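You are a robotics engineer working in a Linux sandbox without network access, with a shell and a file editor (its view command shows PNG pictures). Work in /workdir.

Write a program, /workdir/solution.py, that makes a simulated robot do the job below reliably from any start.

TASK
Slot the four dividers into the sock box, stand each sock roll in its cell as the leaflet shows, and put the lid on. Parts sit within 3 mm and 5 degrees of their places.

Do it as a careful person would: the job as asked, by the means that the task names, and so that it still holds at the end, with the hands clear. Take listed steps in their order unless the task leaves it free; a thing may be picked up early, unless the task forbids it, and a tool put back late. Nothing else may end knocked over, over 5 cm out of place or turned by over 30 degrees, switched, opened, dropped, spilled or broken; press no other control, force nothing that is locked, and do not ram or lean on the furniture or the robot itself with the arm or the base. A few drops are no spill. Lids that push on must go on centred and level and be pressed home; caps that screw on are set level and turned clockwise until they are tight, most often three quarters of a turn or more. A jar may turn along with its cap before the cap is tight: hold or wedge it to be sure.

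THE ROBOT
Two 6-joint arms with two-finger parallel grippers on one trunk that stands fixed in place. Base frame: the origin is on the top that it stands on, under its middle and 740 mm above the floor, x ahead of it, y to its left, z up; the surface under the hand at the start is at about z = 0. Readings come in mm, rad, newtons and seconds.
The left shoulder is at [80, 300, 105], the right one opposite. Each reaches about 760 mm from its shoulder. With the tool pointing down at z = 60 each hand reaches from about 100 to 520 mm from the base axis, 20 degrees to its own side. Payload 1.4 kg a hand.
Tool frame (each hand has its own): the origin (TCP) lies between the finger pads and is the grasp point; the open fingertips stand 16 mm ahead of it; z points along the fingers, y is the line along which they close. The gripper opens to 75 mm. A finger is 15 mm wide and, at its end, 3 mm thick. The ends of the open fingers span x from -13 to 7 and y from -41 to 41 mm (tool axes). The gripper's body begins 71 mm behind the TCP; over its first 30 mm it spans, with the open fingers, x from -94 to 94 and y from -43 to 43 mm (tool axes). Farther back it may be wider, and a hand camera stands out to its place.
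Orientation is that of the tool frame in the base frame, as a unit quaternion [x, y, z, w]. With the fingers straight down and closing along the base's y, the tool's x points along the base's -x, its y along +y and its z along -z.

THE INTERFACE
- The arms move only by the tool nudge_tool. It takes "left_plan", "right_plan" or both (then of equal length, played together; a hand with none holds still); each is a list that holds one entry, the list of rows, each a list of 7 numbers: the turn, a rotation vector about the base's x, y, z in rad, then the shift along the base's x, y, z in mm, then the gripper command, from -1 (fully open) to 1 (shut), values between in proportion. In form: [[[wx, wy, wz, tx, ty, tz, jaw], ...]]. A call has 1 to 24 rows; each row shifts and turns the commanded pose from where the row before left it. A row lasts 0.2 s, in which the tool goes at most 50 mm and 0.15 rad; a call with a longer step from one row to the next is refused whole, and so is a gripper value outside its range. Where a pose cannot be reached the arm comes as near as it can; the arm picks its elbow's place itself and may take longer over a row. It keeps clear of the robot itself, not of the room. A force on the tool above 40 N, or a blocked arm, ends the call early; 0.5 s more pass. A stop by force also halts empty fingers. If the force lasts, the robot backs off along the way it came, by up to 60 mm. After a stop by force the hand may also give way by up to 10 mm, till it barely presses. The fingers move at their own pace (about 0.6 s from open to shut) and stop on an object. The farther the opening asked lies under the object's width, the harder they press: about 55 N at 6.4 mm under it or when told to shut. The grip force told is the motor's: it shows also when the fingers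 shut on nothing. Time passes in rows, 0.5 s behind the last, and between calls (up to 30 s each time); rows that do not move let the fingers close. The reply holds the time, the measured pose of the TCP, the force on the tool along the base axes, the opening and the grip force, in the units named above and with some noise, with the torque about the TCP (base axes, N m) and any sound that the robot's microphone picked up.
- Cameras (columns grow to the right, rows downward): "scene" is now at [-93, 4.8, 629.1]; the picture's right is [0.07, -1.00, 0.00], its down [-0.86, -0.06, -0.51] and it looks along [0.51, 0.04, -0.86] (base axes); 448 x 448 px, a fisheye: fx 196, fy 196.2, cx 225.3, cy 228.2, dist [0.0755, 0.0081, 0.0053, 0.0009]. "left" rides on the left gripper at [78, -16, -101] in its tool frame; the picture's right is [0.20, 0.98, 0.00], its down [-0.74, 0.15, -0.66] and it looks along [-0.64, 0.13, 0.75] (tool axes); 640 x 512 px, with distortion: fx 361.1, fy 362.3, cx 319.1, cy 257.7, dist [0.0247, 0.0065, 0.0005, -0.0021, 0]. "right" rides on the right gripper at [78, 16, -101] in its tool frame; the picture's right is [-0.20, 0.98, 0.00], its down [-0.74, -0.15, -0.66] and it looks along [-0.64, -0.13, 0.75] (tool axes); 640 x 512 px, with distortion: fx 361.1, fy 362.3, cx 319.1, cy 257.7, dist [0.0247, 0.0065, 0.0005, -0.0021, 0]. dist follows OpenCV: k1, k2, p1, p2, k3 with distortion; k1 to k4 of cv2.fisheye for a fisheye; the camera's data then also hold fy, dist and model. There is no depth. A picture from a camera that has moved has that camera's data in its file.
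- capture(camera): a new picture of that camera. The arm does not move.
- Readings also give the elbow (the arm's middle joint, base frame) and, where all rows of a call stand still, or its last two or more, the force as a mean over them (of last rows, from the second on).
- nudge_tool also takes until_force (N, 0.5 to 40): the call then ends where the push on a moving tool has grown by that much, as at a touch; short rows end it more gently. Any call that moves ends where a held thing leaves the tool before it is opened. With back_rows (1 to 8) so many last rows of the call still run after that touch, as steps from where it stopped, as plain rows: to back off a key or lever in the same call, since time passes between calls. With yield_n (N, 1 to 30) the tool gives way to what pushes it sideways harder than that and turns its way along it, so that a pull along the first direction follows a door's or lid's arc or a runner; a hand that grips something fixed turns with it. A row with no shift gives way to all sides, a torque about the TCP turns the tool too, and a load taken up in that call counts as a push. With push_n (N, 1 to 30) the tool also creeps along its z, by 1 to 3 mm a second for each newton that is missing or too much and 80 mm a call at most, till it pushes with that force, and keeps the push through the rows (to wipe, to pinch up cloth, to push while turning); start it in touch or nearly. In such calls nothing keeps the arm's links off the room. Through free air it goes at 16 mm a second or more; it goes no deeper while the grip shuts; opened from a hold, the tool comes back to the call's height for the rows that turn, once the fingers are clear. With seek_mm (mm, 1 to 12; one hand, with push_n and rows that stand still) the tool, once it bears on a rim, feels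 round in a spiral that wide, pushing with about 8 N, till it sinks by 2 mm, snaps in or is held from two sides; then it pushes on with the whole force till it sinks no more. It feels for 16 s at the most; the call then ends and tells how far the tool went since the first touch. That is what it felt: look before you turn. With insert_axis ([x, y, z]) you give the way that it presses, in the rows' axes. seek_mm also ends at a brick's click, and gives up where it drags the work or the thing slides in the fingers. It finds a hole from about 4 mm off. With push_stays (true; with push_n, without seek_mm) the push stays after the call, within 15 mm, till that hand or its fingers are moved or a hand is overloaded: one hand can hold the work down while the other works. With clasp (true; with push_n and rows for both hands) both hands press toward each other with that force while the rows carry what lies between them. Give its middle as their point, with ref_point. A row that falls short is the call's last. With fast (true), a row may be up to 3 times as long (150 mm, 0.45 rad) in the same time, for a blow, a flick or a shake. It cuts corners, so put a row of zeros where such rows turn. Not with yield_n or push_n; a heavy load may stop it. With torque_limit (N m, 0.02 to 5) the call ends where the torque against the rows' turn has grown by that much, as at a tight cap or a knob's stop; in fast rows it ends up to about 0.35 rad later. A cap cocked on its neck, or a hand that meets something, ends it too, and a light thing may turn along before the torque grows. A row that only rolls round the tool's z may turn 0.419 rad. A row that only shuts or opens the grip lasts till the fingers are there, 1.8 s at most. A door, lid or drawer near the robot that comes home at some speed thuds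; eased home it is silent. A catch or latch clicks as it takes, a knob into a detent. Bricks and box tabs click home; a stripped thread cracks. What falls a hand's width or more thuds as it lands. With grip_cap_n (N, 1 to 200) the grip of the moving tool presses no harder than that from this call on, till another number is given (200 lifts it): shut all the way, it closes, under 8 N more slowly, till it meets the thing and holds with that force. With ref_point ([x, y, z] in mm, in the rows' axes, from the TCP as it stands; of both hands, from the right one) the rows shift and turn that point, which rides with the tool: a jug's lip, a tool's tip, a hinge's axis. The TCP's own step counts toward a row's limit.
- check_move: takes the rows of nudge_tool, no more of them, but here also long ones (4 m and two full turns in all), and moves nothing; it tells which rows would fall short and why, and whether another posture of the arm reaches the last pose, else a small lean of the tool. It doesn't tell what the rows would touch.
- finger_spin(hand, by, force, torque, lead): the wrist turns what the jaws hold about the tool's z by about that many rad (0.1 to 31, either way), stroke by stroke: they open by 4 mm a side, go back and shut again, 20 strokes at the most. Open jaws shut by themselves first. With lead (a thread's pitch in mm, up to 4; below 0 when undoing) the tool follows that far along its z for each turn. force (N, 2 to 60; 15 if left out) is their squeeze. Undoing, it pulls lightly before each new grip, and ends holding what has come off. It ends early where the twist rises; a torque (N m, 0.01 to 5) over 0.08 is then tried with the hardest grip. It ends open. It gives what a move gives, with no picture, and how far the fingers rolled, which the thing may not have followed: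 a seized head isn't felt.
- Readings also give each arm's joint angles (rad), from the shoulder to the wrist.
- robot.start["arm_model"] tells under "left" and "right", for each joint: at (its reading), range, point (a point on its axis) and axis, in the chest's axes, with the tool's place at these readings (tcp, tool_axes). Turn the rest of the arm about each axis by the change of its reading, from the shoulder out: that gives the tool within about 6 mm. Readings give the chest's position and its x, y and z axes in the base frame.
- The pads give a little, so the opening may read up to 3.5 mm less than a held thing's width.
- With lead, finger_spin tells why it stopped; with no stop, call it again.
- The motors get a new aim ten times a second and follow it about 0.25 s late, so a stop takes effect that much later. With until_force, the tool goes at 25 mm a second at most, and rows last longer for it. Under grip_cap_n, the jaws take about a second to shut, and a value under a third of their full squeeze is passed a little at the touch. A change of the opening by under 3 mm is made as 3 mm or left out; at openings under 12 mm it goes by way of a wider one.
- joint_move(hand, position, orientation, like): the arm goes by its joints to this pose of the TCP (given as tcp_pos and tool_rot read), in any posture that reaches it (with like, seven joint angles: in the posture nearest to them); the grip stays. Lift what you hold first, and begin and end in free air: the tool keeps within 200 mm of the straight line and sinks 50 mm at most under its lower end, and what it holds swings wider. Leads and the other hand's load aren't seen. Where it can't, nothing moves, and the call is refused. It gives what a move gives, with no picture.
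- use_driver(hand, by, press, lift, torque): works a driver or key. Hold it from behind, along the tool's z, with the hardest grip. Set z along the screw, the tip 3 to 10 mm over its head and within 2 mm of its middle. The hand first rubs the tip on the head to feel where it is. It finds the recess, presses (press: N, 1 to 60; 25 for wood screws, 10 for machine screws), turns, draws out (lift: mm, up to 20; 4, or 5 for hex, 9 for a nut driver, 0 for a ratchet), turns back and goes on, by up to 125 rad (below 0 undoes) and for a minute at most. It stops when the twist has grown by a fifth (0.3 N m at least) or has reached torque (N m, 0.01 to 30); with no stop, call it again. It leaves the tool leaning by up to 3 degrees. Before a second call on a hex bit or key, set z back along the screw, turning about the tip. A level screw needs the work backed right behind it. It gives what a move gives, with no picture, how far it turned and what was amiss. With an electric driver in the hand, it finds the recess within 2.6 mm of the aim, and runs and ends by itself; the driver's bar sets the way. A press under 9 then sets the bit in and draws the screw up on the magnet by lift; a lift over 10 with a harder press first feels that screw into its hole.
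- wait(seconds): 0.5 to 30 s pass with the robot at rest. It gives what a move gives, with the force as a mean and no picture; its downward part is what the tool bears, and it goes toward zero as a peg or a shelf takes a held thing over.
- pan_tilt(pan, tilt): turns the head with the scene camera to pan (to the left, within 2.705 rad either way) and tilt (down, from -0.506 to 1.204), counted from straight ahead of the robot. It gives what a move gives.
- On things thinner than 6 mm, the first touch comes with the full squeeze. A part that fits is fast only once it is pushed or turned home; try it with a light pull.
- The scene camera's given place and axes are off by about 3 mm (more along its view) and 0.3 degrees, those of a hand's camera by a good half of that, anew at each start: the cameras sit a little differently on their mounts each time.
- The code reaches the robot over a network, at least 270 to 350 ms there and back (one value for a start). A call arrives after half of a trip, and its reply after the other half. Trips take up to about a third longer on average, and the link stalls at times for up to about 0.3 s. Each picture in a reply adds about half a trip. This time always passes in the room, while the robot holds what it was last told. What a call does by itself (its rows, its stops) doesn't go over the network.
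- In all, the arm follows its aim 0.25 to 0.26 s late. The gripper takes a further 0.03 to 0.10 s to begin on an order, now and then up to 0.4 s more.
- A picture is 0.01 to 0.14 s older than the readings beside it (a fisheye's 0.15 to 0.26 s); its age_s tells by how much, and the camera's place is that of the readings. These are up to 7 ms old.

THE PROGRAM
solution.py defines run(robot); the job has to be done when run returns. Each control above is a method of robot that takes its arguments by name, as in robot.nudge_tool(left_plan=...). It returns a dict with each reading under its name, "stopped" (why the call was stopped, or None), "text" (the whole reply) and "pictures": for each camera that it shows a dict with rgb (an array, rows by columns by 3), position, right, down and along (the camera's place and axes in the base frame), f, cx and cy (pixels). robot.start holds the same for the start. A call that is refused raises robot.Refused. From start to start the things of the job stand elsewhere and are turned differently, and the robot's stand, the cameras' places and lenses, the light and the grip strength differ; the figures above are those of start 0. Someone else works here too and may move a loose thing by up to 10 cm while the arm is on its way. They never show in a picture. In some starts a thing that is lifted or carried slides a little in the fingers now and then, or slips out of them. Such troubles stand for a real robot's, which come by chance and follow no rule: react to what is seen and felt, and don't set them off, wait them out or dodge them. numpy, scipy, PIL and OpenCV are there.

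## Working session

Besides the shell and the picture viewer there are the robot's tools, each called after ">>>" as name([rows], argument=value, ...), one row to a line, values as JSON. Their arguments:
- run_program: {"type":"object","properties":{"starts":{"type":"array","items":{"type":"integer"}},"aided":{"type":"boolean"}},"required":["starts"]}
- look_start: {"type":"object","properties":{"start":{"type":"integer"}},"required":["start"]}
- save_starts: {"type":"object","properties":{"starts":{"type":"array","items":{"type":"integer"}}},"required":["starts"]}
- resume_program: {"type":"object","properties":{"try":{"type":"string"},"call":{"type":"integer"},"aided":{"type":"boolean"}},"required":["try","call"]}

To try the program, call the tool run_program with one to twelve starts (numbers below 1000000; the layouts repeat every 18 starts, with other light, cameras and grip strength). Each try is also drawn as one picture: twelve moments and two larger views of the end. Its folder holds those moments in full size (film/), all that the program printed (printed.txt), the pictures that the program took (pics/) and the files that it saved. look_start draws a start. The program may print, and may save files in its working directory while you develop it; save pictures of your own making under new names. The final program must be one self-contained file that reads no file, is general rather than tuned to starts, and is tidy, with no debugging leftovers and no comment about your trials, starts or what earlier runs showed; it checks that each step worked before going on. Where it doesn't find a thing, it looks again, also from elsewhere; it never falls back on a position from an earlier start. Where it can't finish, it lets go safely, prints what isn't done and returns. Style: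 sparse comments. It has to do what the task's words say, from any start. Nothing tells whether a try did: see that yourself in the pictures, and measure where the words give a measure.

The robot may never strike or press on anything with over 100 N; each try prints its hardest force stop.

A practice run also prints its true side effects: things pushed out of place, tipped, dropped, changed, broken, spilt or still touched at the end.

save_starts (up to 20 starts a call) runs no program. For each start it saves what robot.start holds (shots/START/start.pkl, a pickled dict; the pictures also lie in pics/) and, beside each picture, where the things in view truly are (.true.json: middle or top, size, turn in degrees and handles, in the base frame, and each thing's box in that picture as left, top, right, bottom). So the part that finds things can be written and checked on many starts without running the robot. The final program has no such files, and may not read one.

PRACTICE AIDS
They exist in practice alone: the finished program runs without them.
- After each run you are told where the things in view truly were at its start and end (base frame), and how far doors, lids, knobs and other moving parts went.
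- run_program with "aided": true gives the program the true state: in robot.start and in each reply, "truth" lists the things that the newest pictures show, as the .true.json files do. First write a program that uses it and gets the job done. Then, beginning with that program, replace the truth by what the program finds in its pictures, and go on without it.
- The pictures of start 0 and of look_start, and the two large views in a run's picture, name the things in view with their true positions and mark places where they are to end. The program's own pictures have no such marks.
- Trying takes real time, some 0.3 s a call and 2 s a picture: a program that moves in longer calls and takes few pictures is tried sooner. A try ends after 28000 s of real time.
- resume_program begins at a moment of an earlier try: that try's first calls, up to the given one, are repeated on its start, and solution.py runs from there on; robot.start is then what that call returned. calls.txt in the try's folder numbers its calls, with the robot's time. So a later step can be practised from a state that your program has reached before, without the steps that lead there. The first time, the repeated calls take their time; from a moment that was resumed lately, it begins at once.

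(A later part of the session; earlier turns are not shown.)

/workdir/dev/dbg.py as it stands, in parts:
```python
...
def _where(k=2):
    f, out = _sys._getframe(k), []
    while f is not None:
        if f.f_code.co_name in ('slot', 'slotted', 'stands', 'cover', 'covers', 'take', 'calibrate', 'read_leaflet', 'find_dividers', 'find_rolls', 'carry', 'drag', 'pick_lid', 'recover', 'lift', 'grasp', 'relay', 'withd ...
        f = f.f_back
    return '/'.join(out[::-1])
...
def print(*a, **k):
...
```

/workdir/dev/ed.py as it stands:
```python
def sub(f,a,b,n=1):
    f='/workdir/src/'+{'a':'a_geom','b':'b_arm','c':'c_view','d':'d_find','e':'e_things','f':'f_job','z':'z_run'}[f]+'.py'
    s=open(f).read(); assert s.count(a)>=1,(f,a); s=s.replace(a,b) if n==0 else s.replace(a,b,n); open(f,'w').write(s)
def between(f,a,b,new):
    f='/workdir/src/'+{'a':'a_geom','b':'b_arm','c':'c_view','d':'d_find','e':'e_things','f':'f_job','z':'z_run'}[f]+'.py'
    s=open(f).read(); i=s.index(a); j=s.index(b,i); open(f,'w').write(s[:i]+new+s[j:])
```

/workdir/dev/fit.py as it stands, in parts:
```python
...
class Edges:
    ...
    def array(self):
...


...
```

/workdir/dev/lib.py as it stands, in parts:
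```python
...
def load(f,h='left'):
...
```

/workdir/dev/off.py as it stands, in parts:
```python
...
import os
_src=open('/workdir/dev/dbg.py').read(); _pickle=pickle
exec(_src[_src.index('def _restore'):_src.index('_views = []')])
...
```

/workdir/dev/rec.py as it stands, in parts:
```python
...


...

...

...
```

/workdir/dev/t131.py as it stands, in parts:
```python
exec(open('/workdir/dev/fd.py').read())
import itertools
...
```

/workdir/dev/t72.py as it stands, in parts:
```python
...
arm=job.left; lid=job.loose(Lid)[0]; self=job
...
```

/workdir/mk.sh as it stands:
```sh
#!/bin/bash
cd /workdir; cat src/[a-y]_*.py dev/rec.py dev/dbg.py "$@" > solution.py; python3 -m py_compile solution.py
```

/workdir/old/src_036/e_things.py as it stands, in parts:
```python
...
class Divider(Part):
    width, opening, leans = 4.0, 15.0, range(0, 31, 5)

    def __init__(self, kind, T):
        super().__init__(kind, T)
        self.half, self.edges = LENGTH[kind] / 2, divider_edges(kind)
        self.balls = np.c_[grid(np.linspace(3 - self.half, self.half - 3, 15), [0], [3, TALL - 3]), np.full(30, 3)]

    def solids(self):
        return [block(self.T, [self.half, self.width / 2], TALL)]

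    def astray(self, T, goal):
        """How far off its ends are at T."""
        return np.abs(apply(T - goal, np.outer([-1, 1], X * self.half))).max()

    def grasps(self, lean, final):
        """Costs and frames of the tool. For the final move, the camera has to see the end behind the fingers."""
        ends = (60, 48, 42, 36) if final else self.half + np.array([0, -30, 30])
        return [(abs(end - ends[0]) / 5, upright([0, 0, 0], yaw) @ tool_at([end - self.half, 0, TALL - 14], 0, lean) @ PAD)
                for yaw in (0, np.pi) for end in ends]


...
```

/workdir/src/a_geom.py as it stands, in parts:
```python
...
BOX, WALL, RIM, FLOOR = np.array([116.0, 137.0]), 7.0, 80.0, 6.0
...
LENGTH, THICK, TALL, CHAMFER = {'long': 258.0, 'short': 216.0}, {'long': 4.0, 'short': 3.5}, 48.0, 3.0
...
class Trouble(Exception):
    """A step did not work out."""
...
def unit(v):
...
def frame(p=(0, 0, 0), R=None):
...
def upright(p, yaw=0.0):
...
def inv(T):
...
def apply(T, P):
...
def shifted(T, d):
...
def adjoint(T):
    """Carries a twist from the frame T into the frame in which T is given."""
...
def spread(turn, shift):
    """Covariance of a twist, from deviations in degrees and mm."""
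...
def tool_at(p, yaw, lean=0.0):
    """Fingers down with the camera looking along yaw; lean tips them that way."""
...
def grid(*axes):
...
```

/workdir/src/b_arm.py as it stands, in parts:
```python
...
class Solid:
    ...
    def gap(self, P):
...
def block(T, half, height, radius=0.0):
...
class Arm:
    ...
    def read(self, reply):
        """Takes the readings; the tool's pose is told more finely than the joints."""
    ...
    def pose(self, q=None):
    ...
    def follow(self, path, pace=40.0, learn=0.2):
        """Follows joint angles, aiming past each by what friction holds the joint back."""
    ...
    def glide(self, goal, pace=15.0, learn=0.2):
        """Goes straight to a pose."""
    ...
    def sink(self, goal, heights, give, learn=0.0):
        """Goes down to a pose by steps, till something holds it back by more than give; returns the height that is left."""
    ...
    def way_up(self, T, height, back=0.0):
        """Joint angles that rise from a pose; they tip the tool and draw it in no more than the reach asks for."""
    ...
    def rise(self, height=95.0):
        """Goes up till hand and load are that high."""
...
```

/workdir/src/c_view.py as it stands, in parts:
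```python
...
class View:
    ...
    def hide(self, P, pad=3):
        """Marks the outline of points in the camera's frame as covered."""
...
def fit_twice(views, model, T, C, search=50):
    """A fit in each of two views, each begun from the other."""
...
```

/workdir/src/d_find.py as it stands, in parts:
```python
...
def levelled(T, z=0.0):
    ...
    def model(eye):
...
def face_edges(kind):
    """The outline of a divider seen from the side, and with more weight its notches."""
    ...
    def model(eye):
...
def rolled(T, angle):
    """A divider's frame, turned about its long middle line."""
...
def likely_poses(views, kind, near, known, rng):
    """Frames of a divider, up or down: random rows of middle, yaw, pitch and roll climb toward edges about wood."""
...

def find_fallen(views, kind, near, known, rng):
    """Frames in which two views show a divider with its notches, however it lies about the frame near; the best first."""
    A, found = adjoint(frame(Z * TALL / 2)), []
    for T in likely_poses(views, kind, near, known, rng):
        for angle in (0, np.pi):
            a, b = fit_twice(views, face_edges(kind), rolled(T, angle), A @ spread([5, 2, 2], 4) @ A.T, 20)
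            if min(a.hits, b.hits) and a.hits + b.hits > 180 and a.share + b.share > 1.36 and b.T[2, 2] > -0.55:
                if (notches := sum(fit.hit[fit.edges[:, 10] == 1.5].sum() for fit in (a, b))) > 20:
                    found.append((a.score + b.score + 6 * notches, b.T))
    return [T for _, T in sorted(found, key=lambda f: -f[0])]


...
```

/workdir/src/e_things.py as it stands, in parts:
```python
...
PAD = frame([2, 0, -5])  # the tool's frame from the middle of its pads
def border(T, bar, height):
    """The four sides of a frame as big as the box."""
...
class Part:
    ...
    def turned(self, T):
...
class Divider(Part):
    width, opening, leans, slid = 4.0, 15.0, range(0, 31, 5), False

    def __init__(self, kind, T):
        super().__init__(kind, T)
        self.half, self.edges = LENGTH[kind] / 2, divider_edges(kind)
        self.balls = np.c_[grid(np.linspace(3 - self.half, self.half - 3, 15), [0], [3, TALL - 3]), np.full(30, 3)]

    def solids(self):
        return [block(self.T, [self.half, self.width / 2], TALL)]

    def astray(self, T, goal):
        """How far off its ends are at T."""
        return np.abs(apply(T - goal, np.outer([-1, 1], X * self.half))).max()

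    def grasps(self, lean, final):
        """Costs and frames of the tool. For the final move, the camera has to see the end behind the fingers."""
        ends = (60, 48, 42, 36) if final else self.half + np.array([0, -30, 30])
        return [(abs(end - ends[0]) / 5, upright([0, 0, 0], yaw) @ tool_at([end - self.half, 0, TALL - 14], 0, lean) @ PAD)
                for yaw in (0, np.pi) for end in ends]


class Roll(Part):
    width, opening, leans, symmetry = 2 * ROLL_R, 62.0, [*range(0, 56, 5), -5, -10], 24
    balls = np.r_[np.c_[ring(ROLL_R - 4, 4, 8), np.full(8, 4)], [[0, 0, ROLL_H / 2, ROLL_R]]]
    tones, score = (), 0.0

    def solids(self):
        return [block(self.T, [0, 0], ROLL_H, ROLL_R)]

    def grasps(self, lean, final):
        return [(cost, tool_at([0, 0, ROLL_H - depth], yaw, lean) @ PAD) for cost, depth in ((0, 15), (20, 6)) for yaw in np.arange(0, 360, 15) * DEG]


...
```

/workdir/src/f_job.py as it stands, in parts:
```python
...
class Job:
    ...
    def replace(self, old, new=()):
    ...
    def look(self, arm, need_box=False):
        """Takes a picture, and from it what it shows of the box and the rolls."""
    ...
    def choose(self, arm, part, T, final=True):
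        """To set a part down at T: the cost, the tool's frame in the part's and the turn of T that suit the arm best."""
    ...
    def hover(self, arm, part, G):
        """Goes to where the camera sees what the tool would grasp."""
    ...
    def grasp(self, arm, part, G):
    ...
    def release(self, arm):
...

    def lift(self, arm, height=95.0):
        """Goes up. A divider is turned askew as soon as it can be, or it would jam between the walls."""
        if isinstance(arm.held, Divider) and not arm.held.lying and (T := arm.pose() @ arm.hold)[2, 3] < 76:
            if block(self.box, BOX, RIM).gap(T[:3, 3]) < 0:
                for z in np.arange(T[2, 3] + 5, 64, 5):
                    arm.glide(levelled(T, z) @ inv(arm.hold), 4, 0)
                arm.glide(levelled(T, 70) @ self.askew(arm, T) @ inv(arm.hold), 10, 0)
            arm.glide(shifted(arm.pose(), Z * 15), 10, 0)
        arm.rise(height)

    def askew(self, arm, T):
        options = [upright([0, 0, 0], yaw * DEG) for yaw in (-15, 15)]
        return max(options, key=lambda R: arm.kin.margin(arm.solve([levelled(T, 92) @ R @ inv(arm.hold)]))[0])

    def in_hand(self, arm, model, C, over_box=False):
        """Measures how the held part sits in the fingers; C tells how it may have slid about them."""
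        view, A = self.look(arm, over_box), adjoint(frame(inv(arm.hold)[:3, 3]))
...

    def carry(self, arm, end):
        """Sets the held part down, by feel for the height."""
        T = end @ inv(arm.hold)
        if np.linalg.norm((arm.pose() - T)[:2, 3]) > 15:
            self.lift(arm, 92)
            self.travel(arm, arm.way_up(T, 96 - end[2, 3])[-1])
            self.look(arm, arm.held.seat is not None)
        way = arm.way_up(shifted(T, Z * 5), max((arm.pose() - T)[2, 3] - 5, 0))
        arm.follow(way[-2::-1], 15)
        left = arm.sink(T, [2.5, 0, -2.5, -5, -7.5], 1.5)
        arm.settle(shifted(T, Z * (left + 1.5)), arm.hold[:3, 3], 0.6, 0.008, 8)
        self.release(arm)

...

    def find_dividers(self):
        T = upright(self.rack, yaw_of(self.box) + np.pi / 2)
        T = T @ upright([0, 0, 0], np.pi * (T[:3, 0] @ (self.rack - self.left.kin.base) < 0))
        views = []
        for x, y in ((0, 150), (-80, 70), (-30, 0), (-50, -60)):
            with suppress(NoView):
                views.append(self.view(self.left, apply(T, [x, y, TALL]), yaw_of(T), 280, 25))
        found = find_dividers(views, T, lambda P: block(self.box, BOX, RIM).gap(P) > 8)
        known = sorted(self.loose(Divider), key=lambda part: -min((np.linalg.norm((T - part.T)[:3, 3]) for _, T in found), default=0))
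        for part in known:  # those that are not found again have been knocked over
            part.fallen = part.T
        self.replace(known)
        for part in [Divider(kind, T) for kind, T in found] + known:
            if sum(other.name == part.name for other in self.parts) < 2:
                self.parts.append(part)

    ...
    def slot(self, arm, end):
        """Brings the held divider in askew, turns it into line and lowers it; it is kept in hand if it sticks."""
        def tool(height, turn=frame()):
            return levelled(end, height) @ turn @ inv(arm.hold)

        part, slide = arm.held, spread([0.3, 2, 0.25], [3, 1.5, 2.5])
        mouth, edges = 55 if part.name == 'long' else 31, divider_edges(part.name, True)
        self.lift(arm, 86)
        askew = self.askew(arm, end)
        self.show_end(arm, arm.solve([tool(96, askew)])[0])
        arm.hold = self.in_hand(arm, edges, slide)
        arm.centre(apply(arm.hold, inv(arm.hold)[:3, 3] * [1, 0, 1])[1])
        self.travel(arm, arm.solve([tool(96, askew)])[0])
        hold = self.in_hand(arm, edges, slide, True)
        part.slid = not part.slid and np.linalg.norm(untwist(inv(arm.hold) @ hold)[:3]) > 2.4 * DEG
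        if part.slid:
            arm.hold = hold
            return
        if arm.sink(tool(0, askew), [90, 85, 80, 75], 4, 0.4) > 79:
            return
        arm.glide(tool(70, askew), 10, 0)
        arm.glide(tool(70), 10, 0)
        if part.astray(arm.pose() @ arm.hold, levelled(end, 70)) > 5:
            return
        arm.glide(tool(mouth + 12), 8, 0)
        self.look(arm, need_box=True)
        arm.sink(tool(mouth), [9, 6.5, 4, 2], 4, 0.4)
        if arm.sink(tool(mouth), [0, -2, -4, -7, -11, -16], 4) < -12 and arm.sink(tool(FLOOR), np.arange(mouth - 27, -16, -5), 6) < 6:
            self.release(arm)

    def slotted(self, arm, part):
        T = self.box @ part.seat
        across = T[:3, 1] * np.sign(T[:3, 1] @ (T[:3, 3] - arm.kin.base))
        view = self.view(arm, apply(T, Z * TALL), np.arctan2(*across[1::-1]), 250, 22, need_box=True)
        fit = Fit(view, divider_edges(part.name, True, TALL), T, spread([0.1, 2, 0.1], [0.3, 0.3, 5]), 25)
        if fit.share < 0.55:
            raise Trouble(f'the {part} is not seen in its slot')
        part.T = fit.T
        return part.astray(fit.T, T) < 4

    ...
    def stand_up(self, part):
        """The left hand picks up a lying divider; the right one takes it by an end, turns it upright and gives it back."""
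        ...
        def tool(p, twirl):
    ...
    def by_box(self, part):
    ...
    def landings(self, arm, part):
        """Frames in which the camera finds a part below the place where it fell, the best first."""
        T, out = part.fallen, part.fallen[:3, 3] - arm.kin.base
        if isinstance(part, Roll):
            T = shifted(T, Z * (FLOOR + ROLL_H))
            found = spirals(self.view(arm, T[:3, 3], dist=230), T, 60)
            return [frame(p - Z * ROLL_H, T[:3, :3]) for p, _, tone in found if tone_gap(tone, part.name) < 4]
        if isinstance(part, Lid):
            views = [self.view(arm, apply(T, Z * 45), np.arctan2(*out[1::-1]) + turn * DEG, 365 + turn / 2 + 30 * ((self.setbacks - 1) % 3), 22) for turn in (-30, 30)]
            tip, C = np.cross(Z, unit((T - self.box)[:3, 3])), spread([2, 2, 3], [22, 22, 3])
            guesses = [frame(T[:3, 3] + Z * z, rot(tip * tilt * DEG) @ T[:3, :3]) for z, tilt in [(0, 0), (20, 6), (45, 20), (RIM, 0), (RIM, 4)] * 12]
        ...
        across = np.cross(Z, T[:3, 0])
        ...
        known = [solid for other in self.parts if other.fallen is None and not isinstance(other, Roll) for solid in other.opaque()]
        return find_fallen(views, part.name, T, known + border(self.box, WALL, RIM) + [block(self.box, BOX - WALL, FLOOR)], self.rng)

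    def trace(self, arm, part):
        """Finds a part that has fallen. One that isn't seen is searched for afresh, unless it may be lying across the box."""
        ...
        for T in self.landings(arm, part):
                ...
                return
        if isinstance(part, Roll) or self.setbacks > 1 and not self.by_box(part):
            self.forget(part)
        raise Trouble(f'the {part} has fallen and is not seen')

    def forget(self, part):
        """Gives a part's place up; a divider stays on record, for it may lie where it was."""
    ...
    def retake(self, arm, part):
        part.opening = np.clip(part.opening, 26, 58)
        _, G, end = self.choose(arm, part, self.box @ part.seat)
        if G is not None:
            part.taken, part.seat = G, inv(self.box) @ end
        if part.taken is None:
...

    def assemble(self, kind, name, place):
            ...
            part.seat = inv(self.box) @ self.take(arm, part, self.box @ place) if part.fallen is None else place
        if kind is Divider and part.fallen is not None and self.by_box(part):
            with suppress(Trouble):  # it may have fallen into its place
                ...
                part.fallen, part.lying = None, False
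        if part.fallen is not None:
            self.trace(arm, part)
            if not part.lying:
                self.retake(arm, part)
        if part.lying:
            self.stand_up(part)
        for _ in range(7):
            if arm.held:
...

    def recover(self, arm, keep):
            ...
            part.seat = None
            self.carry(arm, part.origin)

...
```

```bash
cd /workdir && cp -r src old/src_054 && cat > /tmp/e.py <<'EOF'
import sys; sys.path.insert(0,'/workdir/dev')
from ed import *
between('f', "        if kind is Divider and part.fallen is not None and self.by_box(part):", "        for _ in range(7):",
"""        if part.fallen is not None:
            self.trace(arm, part)
        if part.lying:
            self.stand_up(part)
        elif part.fallen is not None:
            self.retake(arm, part)
""")
sub('f', """        if isinstance(part, Roll) or self.setbacks > 1 and not self.by_box(part):
            self.forget(part)
""", """        if isinstance(part, Divider) and self.by_box(part) and self.slotted(arm, part):
            part.fallen, part.lying = None, False
            return
        if isinstance(part, Roll) or self.setbacks > 1 and not self.by_box(part):
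            self.forget(part)
""")
between('f', "    def lift(self, arm, height=95.0):", "    def askew(",
'''    def lift(self, arm, height=95.0):
        """Goes up. A divider is turned askew as soon as it can be, or it would jam between the walls."""
        if isinstance(part := arm.held, Divider) and not part.lying and (T := arm.pose() @ arm.hold)[2, 3] < 76:
            if block(self.box, BOX, RIM).gap(T[:3, 3]) < 0:
                for z in np.arange(T[2, 3] + 5, 64, 5):
                    arm.glide(levelled(T, z) @ inv(arm.hold), 4, 0)
                    if arm.force[2] < -7 and part.astray(arm.pose() @ arm.hold, levelled(T, z)) > 3:
                        arm.glide(T @ inv(arm.hold), 4, 0)
                        part.fallen = T
                        self.release(arm)
                        raise Trouble(f'the {part} jams and would lift the box')
                arm.glide(levelled(T, 70) @ self.askew(arm, T) @ inv(arm.hold), 10, 0)
            arm.glide(shifted(arm.pose(), Z * 15), 10, 0)
        arm.rise(height)

''')
sub('f', """        if arm.sink(tool(mouth), [0, -2, -4, -7, -11, -16], 4) < -12 and arm.sink(tool(FLOOR), np.arange(mouth - 27, -16, -5), 6) < 6:
            self.release(arm)
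""", """        if arm.sink(tool(mouth), [0, -2, -4, -7, -11, -16], 4) < -12:
            arm.sink(tool(FLOOR), np.arange(mouth - 27, -16, -5), 6)
            self.release(arm)

    def press(self, arm, part):
        \"\"\"Pushes a divider that has begun to enter down its slot, but not twice running; tells whether it did.\"\"\"
        end = min(part.turned(self.box @ part.seat), key=lambda T: np.linalg.norm(T - part.T))
        entered = part.T[2, 3] < 45 and part.astray(levelled(part.T), levelled(end)) < (5 if part.name == 'long' else 25)
        G = self.choose(arm, part, end, False)[1] if entered and not part.pressed else None
        part.pressed = G is not None
        if part.pressed:
            self.hover(arm, part, G)
            self.look(arm, need_box=True)
            self.grasp(arm, part, G)
            T = end @ inv(arm.hold)
            arm.sink(T, np.arange(max((arm.pose() - T)[2, 3], 0) + 2, -16, -4), 6)
            self.release(arm)
        return part.pressed
""")
sub('f', """        if fit.share < 0.55:
            raise Trouble(f'the {part} is not seen in its slot')
""", """        if fit.share < 0.55:
            part.fallen = part.T
            raise Trouble(f'the {part} is not seen in its slot')
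""")
sub('f', """        part.opening = np.clip(part.opening, 26, 58)
""", """        part.opening = np.clip(part.opening, 26, 58)
        if isinstance(part, Divider) and self.press(arm, part):
            return
""")
sub('f', "    def carry(self, arm, end):", "    def carry(self, arm, end, above=5):")
sub('f', """        way = arm.way_up(shifted(T, Z * 5), max((arm.pose() - T)[2, 3] - 5, 0))
        arm.follow(way[-2::-1], 15)
        left = arm.sink(T, [2.5, 0, -2.5, -5, -7.5], 1.5)
""", """        way = arm.way_up(shifted(T, Z * above), max((arm.pose() - T)[2, 3] - above, 0))
        arm.follow(way[-2::-1], 15)
        left = arm.sink(T, np.arange(above - 2.5, -8, -2.5), 1.5)
""")
sub('f', "            self.carry(arm, part.origin)", "            self.carry(arm, part.origin, 20)")
sub('e', "    width, opening, leans, slid = 4.0, 15.0, range(0, 31, 5), False\n", "    width, opening, leans = 4.0, 15.0, range(0, 31, 5)\n    slid = pressed = False\n")
between('e', '        """Costs and frames of the tool. For the final move', "\n\nclass Roll",
'''        """Costs and frames of the tool: for the final move where the camera sees the end behind the fingers, else toward a raised end."""
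        ends = (60, 48, 42, 36) if final else self.half + np.array([0, -30, 30])
        high = 0 if final else np.clip(1500 * self.T[2, 0], -70, 70)
        return [(abs(end - ends[0]) / 5, upright(X * high, yaw) @ tool_at([end - self.half, 0, TALL - 14], 0, lean) @ PAD)
                for yaw in (0, np.pi) for end in ends]
''')
EOF
python3 /tmp/e.py && diff old/src_054/e_things.py src/e_things.py; sleep 400; python3 -c "
import pickle;print(len(pickle.load(open('/tmp/cand0.pk','rb'))))"; pgrep -f t131
```

```text
33c33,34
<     width, opening, leans, slid = 4.0, 15.0, range(0, 31, 5), False
---
>     width, opening, leans = 4.0, 15.0, range(0, 31, 5)
>     slid = pressed = False
48c49
<         """Costs and frames of the tool. For the final move, the camera has to see the end behind the fingers."""
---
>         """Costs and frames of the tool: for the final move where the camera sees the end behind the fingers, else toward a raised end."""
50c51,52
<         return [(abs(end - ends[0]) / 5, upright([0, 0, 0], yaw) @ tool_at([end - self.half, 0, TALL - 14], 0, lean) @ PAD)
---
>         high = 0 if final else np.clip(1500 * self.T[2, 0], -70, 70)
>         return [(abs(end - ends[0]) / 5, upright(X * high, yaw) @ tool_at([end - self.half, 0, TALL - 14], 0, lean) @ PAD)
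75
```

```bash
cd /workdir && cat > dev/t132.py <<'EOF'
exec(open('/workdir/dev/fd.py').read())
C={**pickle.load(open('/tmp/cand0.pk','rb')),**pickle.load(open('/tmp/cand1.pk','rb'))}
def ev(occ,extra,pen,share=1.36,hits=180,notch=20,show=False):
    n=[0,0,0]; bad=[]
    for tag,R in sorted(C.items()):
        F=[(s+6*nn,ok,T) for k,ang,o,ha,hb,sa,sb,s,nn,T,dep,ok in R if o==occ and (k<16 or extra) and min(ha,hb) and ha+hb>hits and sa+sb>share and T[2,2]>-0.55 and nn>notch
           and (not pen or min(dep[:4] if pen==1 else dep)>-1)]
        F.sort(key=lambda f:-f[0]); k=1 if not F else 0 if F[0][1] else 2; n[k]+=1
        if k==2 or k and show: bad.append(tag[:3]+tag[9:]+(' W' if k==2 else ''))
    print(occ,extra,pen,share,hits,notch,n,' '.join(bad))
for occ in (0,1):
    for extra in (0,1):
        for pen in (0,1,2): ev(occ,extra,pen)
ev(1,1,1,show=True)
EOF
python3 dev/t132.py
```

```text
0 0 0 1.36 180 20 [111, 25, 14] 042130_076 W 050166_059 W 052171_239 W 052172_362 W 052172_395 W 052176_058 W 053177_352 W 053181_096 W 053184_268 W 053184_289 W 053184_311 W 053184_321 W 054188_116 W 054190_437 W
0 0 1 1.36 180 20 [112, 30, 8] 042130_076 W 050166_059 W 052171_239 W 052172_395 W 053177_352 W 053181_096 W 053184_321 W 054190_437 W
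0 0 2 1.36 180 20 [98, 48, 4] 052171_239 W 053177_352 W 053181_096 W 054190_437 W
0 1 0 1.36 180 20 [111, 25, 14] 042130_076 W 050166_059 W 052171_239 W 052172_362 W 052172_395 W 052176_058 W 053177_352 W 053181_096 W 053184_268 W 053184_289 W 053184_311 W 053184_321 W 054188_116 W 054190_437 W
0 1 1 1.36 180 20 [112, 29, 9] 042130_076 W 050166_059 W 052171_239 W 052172_395 W 053177_352 W 053181_096 W 053184_289 W 053184_321 W 054190_437 W
0 1 2 1.36 180 20 [98, 48, 4] 052171_239 W 053177_352 W 053181_096 W 054190_437 W
1 0 0 1.36 180 20 [114, 24, 12] 043134_088 W 050161_059 W 050166_059 W 052171_239 W 052172_395 W 052176_058 W 053181_096 W 053184_232 W 053184_311 W 053184_321 W 054188_116 W 054190_437 W
1 0 1 1.36 180 20 [116, 26, 8] 043134_088 W 050166_059 W 052171_239 W 052172_395 W 053181_096 W 053184_232 W 053184_321 W 054190_437 W
1 0 2 1.36 180 20 [100, 46, 4] 043134_088 W 052171_239 W 053181_096 W 054190_437 W
1 1 0 1.36 180 20 [115, 24, 11] 043134_088 W 050161_059 W 050166_059 W 052171_239 W 052172_395 W 052176_058 W 053181_096 W 053184_232 W 053184_311 W 053184_321 W 054190_437 W
1 1 1 1.36 180 20 [116, 26, 8] 043134_088 W 050166_059 W 052171_239 W 052172_395 W 053181_096 W 053184_232 W 053184_321 W 054190_437 W
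1 1 2 1.36 180 20 [100, 46, 4] 043134_088 W 052171_239 W 053181_096 W 054190_437 W
1 1 1 1.36 180 20 [116, 26, 8] 042130_314 043134_044 043134_055 043134_066 043134_077 043134_088 W 050160_061 050160_072 050160_083 050165_247 050166_059 W 050166_254 050166_265 052171_217 052171_239 W 052172_351 052172_362 052172_373 052172_384 052172_395 W 052176_047 052176_058 053177_302 053177_352 053177_363 053178_1507 053181_096 W 053184_232 W 053184_257 053184_311 053184_321 W 053184_342 054187_282 054190_437 W
```

```bash
cd /workdir && cat > /tmp/e.py <<'EOF'
import sys; sys.path.insert(0,'/workdir/dev')
from ed import *
between('d', "def find_fallen(", "def find_dividers(",
'''def unhidden(model, T, solids):
    """A model that stands about the frame T, without the edges that the solids hide."""
    def visible(eye):
        E = model(eye)
        rays = apply(T, E[:, None, :3] + unit(eye - E[:, :3])[:, None] * np.arange(9, 130, 4)[:, None])
        return E[np.min([solid.gap(rays).min(1) for solid in solids], 0) > 0]
    return visible


def find_fallen(views, kind, near, walls, known, rng):
    """Frames in which two views show a divider with its notches, however it lies about the frame near; the best first."""
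    A, core, found = adjoint(frame(Z * TALL / 2)), grid(np.linspace(-1, 1, 120) * (LENGTH[kind] / 2 - 8), [0], [8, TALL - 8]), []
    for T in likely_poses(views, kind, near, walls + known, rng):
        for T in (T, rolled(T, np.pi)):
            a, b = fit_twice(views, unhidden(face_edges(kind), T, walls), T, A @ spread([5, 2, 2], 4) @ A.T, 20)
            if min(a.hits, b.hits) and a.hits + b.hits > 180 and a.share + b.share > 1.36 and b.T[2, 2] > -0.55:
                notches = sum(fit.hit[fit.edges[:, 10] == 1.5].sum() for fit in (a, b))
                if notches > 20 and min(wall.gap(apply(b.T, core)).min() for wall in walls) > -1:
                    found.append((a.score + b.score + 6 * notches, b.T))
    return [T for _, T in sorted(found, key=lambda f: -f[0])]


''')
sub('d', "    for T in likely_poses(views, kind, near, walls + known, rng):\n        for T in (T, rolled(T, np.pi)):", "    for guess in likely_poses(views, kind, near, walls + known, rng):\n        for T in (guess, rolled(guess, np.pi)):")
sub('f', "find_fallen(views, part.name, T, known + border(self.box, WALL, RIM) + [block(self.box, BOX - WALL, FLOOR)], self.rng)", "find_fallen(views, part.name, T, border(self.box, WALL, RIM), known + [block(self.box, BOX - WALL, FLOOR)], self.rng)")
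s=open('/workdir/dev/dbg.py').read()
s=s.replace("'hand_over', 'retake')","'hand_over', 'retake', 'press')")
open('/workdir/dev/dbg.py','w').write(s)
EOF
python3 /tmp/e.py; ls runs/054_start186/dbg/trouble* runs/054_start190/dbg/trouble* | head -8; grep -n "^25[89]\|^26[0-2]" runs/054_start186/calls.txt | cut -c1-120; head -3 runs/054_start186/calls.txt | cut -c1-200
echo "dict(resume='/workdir/runs/054_start186/dbg/trouble_259.pkl_', step=3, steps=[3])" > dev/opt.txt; ./mk.sh dev/r1.py
```

```text
runs/054_start186/dbg/trouble_098.pkl_
runs/054_start186/dbg/trouble_233.pkl_
runs/054_start186/dbg/trouble_259.pkl_
runs/054_start186/dbg/trouble_297.pkl_
runs/054_start186/dbg/trouble_459.pkl_
runs/054_start186/dbg/trouble_523.pkl_
runs/054_start186/dbg/trouble_527.pkl_
runs/054_start186/dbg/trouble_531.pkl_
258:258 554.9 s nudge_tool
259:259 557.9 s nudge_tool
260:260 559.8 s wait
261:261 561.6 s wait
262:262 567.3 s nudge_tool
1 5.2 s nudge_tool
2 8.1 s nudge_tool
3 13.3 s nudge_tool
```

>>> resume_program(try="054_start186", call=259, aided=true)

```text
start 186: the program ran to its end; ended at 662 s after 45 calls; force stops 0; side effects: none; picture: runs/055_start186/film.png
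truly, at the start (base frame, mm): long divider middle [169.0, 593.0, 24.0], turned -90.0 degrees; short divider middle [194.0, 590.0, 32.0], turned -90.0 degrees; long divider middle [351.0, 567.0, 24.0], turned -95.0 degrees; short divider middle [228.0, 590.0, 32.0], turned -90.0 degrees; black sock roll middle [94.0, -31.0, 32.0], turned 74.0 degrees; grey sock roll middle [463.0, 20.0, 32.0], turned -165.0 degrees; white sock roll middle [477.0, -101.0, 32.0], turned -155.0 degrees; blue sock roll middle [160.0, 319.0, 32.0], turned 46.0 degrees; green sock roll middle [516.0, -214.0, 32.0], turned 62.0 degrees; teal sock roll middle [120.0, 193.0, 32.0], turned -118.0 degrees; red sock roll middle [343.0, -145.0, 32.0], turned -45.0 degrees; yellow sock roll middle [240.0, -54.0, 32.0], turned 172.0 degrees; pink sock roll middle [497.0, 97.0, 32.0], turned -160.0 degrees; sock box lid middle [592.0, 621.0, 18.0], turned -176.0 degrees; sock box middle [325.0, 280.0, 40.0], turned -90.0 degrees; leaflet middle [647.0, 192.0, 133.0], turned -88.0 degrees
truly, at the end (base frame, mm): long divider middle [288.0, 280.0, 30.0], turned 90.0 degrees; short divider middle [325.0, 236.0, 30.0], turned -180.0 degrees; long divider middle [362.0, 280.0, 30.0], turned 90.0 degrees; short divider middle [325.0, 325.0, 30.0], turned -180.0 degrees; black sock roll middle [94.0, -31.0, 32.0], turned 74.0 degrees; grey sock roll middle [463.0, 20.0, 32.0], turned -165.0 degrees; white sock roll middle [477.0, -101.0, 32.0], turned -155.0 degrees; blue sock roll middle [160.0, 319.0, 32.0], turned 46.0 degrees; green sock roll middle [516.0, -214.0, 32.0], turned 62.0 degrees; teal sock roll middle [120.0, 193.0, 32.0], turned -118.0 degrees; red sock roll middle [343.0,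 -145.0, 32.0], turned -45.0 degrees; yellow sock roll middle [240.0, -54.0, 32.0], turned 172.0 degrees; pink sock roll middle [497.0, 97.0, 32.0], turned -160.0 degrees; sock box lid middle [592.0, 621.0, 18.0], turned -176.0 degrees
checked 4 calls 45
```

```bash
cd /workdir && grep -v "^     fit" runs/055_start186/log.txt | cut -c1-175 | tail -32; echo "dict(resume='/workdir/runs/054_start190/dbg/trouble_267.pkl_', step=3, steps=[3])" > dev/opt.txt
```

```text
['black', 'grey', 'white', 'blue', 'green', 'teal', 'red', 'yellow', 'pink']
CHECKPOINT call 7 step 3 cpu 2
 10 left  trace:1735/landings:1728       box ok hits 191 share 1.00 strain  0.9 moved [0.7 0.7 0. ] tcp [274.4 308.5 202. ] w 74.9 rolls 4
 12 left  trace:1735/landings:1728       box ok hits 165 share 0.93 strain  0.2 moved [-0.2 -0.9  0. ] tcp [319.3 281.6 172.1] w 74.9 rolls 4
TRACE 12 short divider from [331.1 322.2   0. ] -0 to [331.  321.2  51.8] yaw 2.8 tilt 11.4 true [([325.0, 236.0, 30.0], 180.0, 0), ([325.0, 325.0, 52.0], -178.0, 7)] cpu 9.5
     choose left short divider [331.6 326.   28.3] cost 41 [80.4  0.  37.3] (yaw 3 lean 34) (yaw -0 lean 30) t 0.1
 14 left  retake:1754/press:1512         box ok hits 109 share 0.90 strain  1.3 moved [-0.3 -0.2 -0.5] tcp [385.  320.4 127.5] w 60.8 rolls 4
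     glide 17 retake:1754/press:1513/grasp:1344 z 97.8 left [-0.1 -0.5  0.1 -0.7  0.4  0.7] F [-0.4 -0.4  2.5]
     settle retake:1754/press:1513/grasp:1344 calls 0 from [-0.1 -0.5  0.1 -0.7  0.4  0.7] to [-0.1 -0.5  0.1 -0.7  0.4  0.7] F [-0.4 -0.4  2.5]
     settle retake:1754/press:1513/grasp:1344 calls 5 from [-0.1 -0.6  0.  -1.5  0.2  0.3] to [-0.2  0.5 -0.2  1.7 -0.5  0.5] F [-1.1 -0.8 -2.7]
     glide 27 retake:1754/press:1515 z 71.9 left [-0.1 -0.1  0.   1.  -0.8 -0.2] F [-5.3 -3.3 -2.6]
     glide 28 retake:1754/press:1515 z 67.9 left [-0.  -0.   0.2 -0.3 -0.2  0.2] F [ 1.6 -0.3  2.2]
     glide 29 retake:1754/press:1515 z 63.9 left [-0.1  0.1 -0.3 -1.1  0.8 -1.3] F [0.7 0.3 2.5]
     glide 30 retake:1754/press:1515 z 59.9 left [-0.   0.  -0.1 -0.1 -0.1  0.1] F [0.2 0.8 3.1]
     glide 31 retake:1754/press:1515 z 55.9 left [ 0.   0.  -0.1 -0.5 -0.2 -0.4] F [-0.6  0.3  2.8]
     glide 32 retake:1754/press:1515 z 51.9 left [ 0.   0.1  0.1  0.  -0.7  0.4] F [-0.6  0.1  3.3]
     glide 33 retake:1754/press:1515 z 47.9 left [ 0.  -0.  -0.2 -0.4  0.7 -0.3] F [-1.2  0.5  3.5]
     glide 34 retake:1754/press:1515 z 43.9 left [-0.1 -0.1  0.1  0.3 -0.   0.6] F [-1.2 -1.   7.4]
     glide 35 retake:1754/press:1515 z 39.9 left [-0.   0.1  0.1  1.9 -0.1  3.1] F [-4.2  0.5 19.3]
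     glide 36 retake:1754/press:1515 z 36.1 left [-0.   0.1  0.1  3.3  0.   5.4] F [-7.4 -0.8 23.3]
     sink retake:1754/press:1515 left -2.9 F [-7.4 -0.8 23.3]
 41 left  slotted:1522                   box ok hits 156 share 0.99 strain  0.8 moved [0.7 1.  0.1] tcp [338.9 297.4 158.8] w 74.9 rolls 4
CHECK 41 short divider True [ 0.  -0.   0.9] [ 0.  -0.2  0. ]
CHECKPOINT call 41 step 99 cpu 13
```

>>> resume_program(try="054_start190", call=267, aided=true)

```text
start 190: the program ran to its end; ended at 716 s after 40 calls; force stops 0; side effects: none; picture: runs/056_start190/film.png
truly, at the start (base frame, mm): long divider middle [330.0, 601.0, 24.0], turned -84.0 degrees; short divider middle [194.0, 590.0, 32.0], turned -90.0 degrees; long divider middle [296.0, 590.0, 32.0], turned -90.0 degrees; short divider middle [228.0, 590.0, 32.0], turned -90.0 degrees; black sock roll middle [172.0, 91.0, 32.0], turned 50.0 degrees; grey sock roll middle [272.0, -90.0, 32.0], turned 95.0 degrees; white sock roll middle [435.0, -2.0, 32.0], turned 104.0 degrees; blue sock roll middle [200.0, -3.0, 32.0], turned -44.0 degrees; green sock roll middle [348.0, -252.0, 32.0], turned 132.0 degrees; teal sock roll middle [332.0, 36.0, 32.0], turned 160.0 degrees; red sock roll middle [497.0, 181.0, 32.0], turned -23.0 degrees; yellow sock roll middle [474.0, -131.0, 32.0], turned -42.0 degrees; pink sock roll middle [63.0, -155.0, 32.0], turned 103.0 degrees; sock box lid middle [536.0, 694.0, 18.0], turned 162.0 degrees; sock box middle [325.0, 280.0, 40.0], turned -90.0 degrees; leaflet middle [675.0, 229.0, 133.0], turned -88.0 degrees
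truly, at the end (base frame, mm): long divider middle [288.0, 281.0, 30.0], turned -90.0 degrees; short divider middle [325.0, 236.0, 30.0], turned 179.0 degrees; long divider middle [362.0, 280.0, 30.0], turned 90.0 degrees; short divider middle [325.0, 324.0, 30.0], turned -180.0 degrees; black sock roll middle [172.0, 91.0, 32.0], turned 51.0 degrees; grey sock roll middle [272.0, -90.0, 32.0], turned 95.0 degrees; white sock roll middle [435.0, -2.0, 32.0], turned 104.0 degrees; blue sock roll middle [200.0, -3.0, 32.0], turned -44.0 degrees; green sock roll middle [348.0, -252.0, 32.0], turned 132.0 degrees; teal sock roll middle [332.0, 36.0, 32.0], turned 160.0 degrees; red sock roll middle [497.0, 181.0, 32.0], turned -23.0 degrees; yellow sock roll middle [474.0, -131.0, 32.0], turned -42.0 degrees; pink sock roll middle [63.0, -155.0, 32.0], turned 103.0 degrees; sock box lid middle [536.0, 694.0, 18.0], turned 162.0 degrees
checked 4 calls 40
```

```bash
cd /workdir; echo "dict(steps=[0,1,2,3], drops=[1,3], rows=(30,70))" > dev/opt.txt; ./mk.sh dev/r1.py; cp -r src old/src_057
```

```text
(no output)
```

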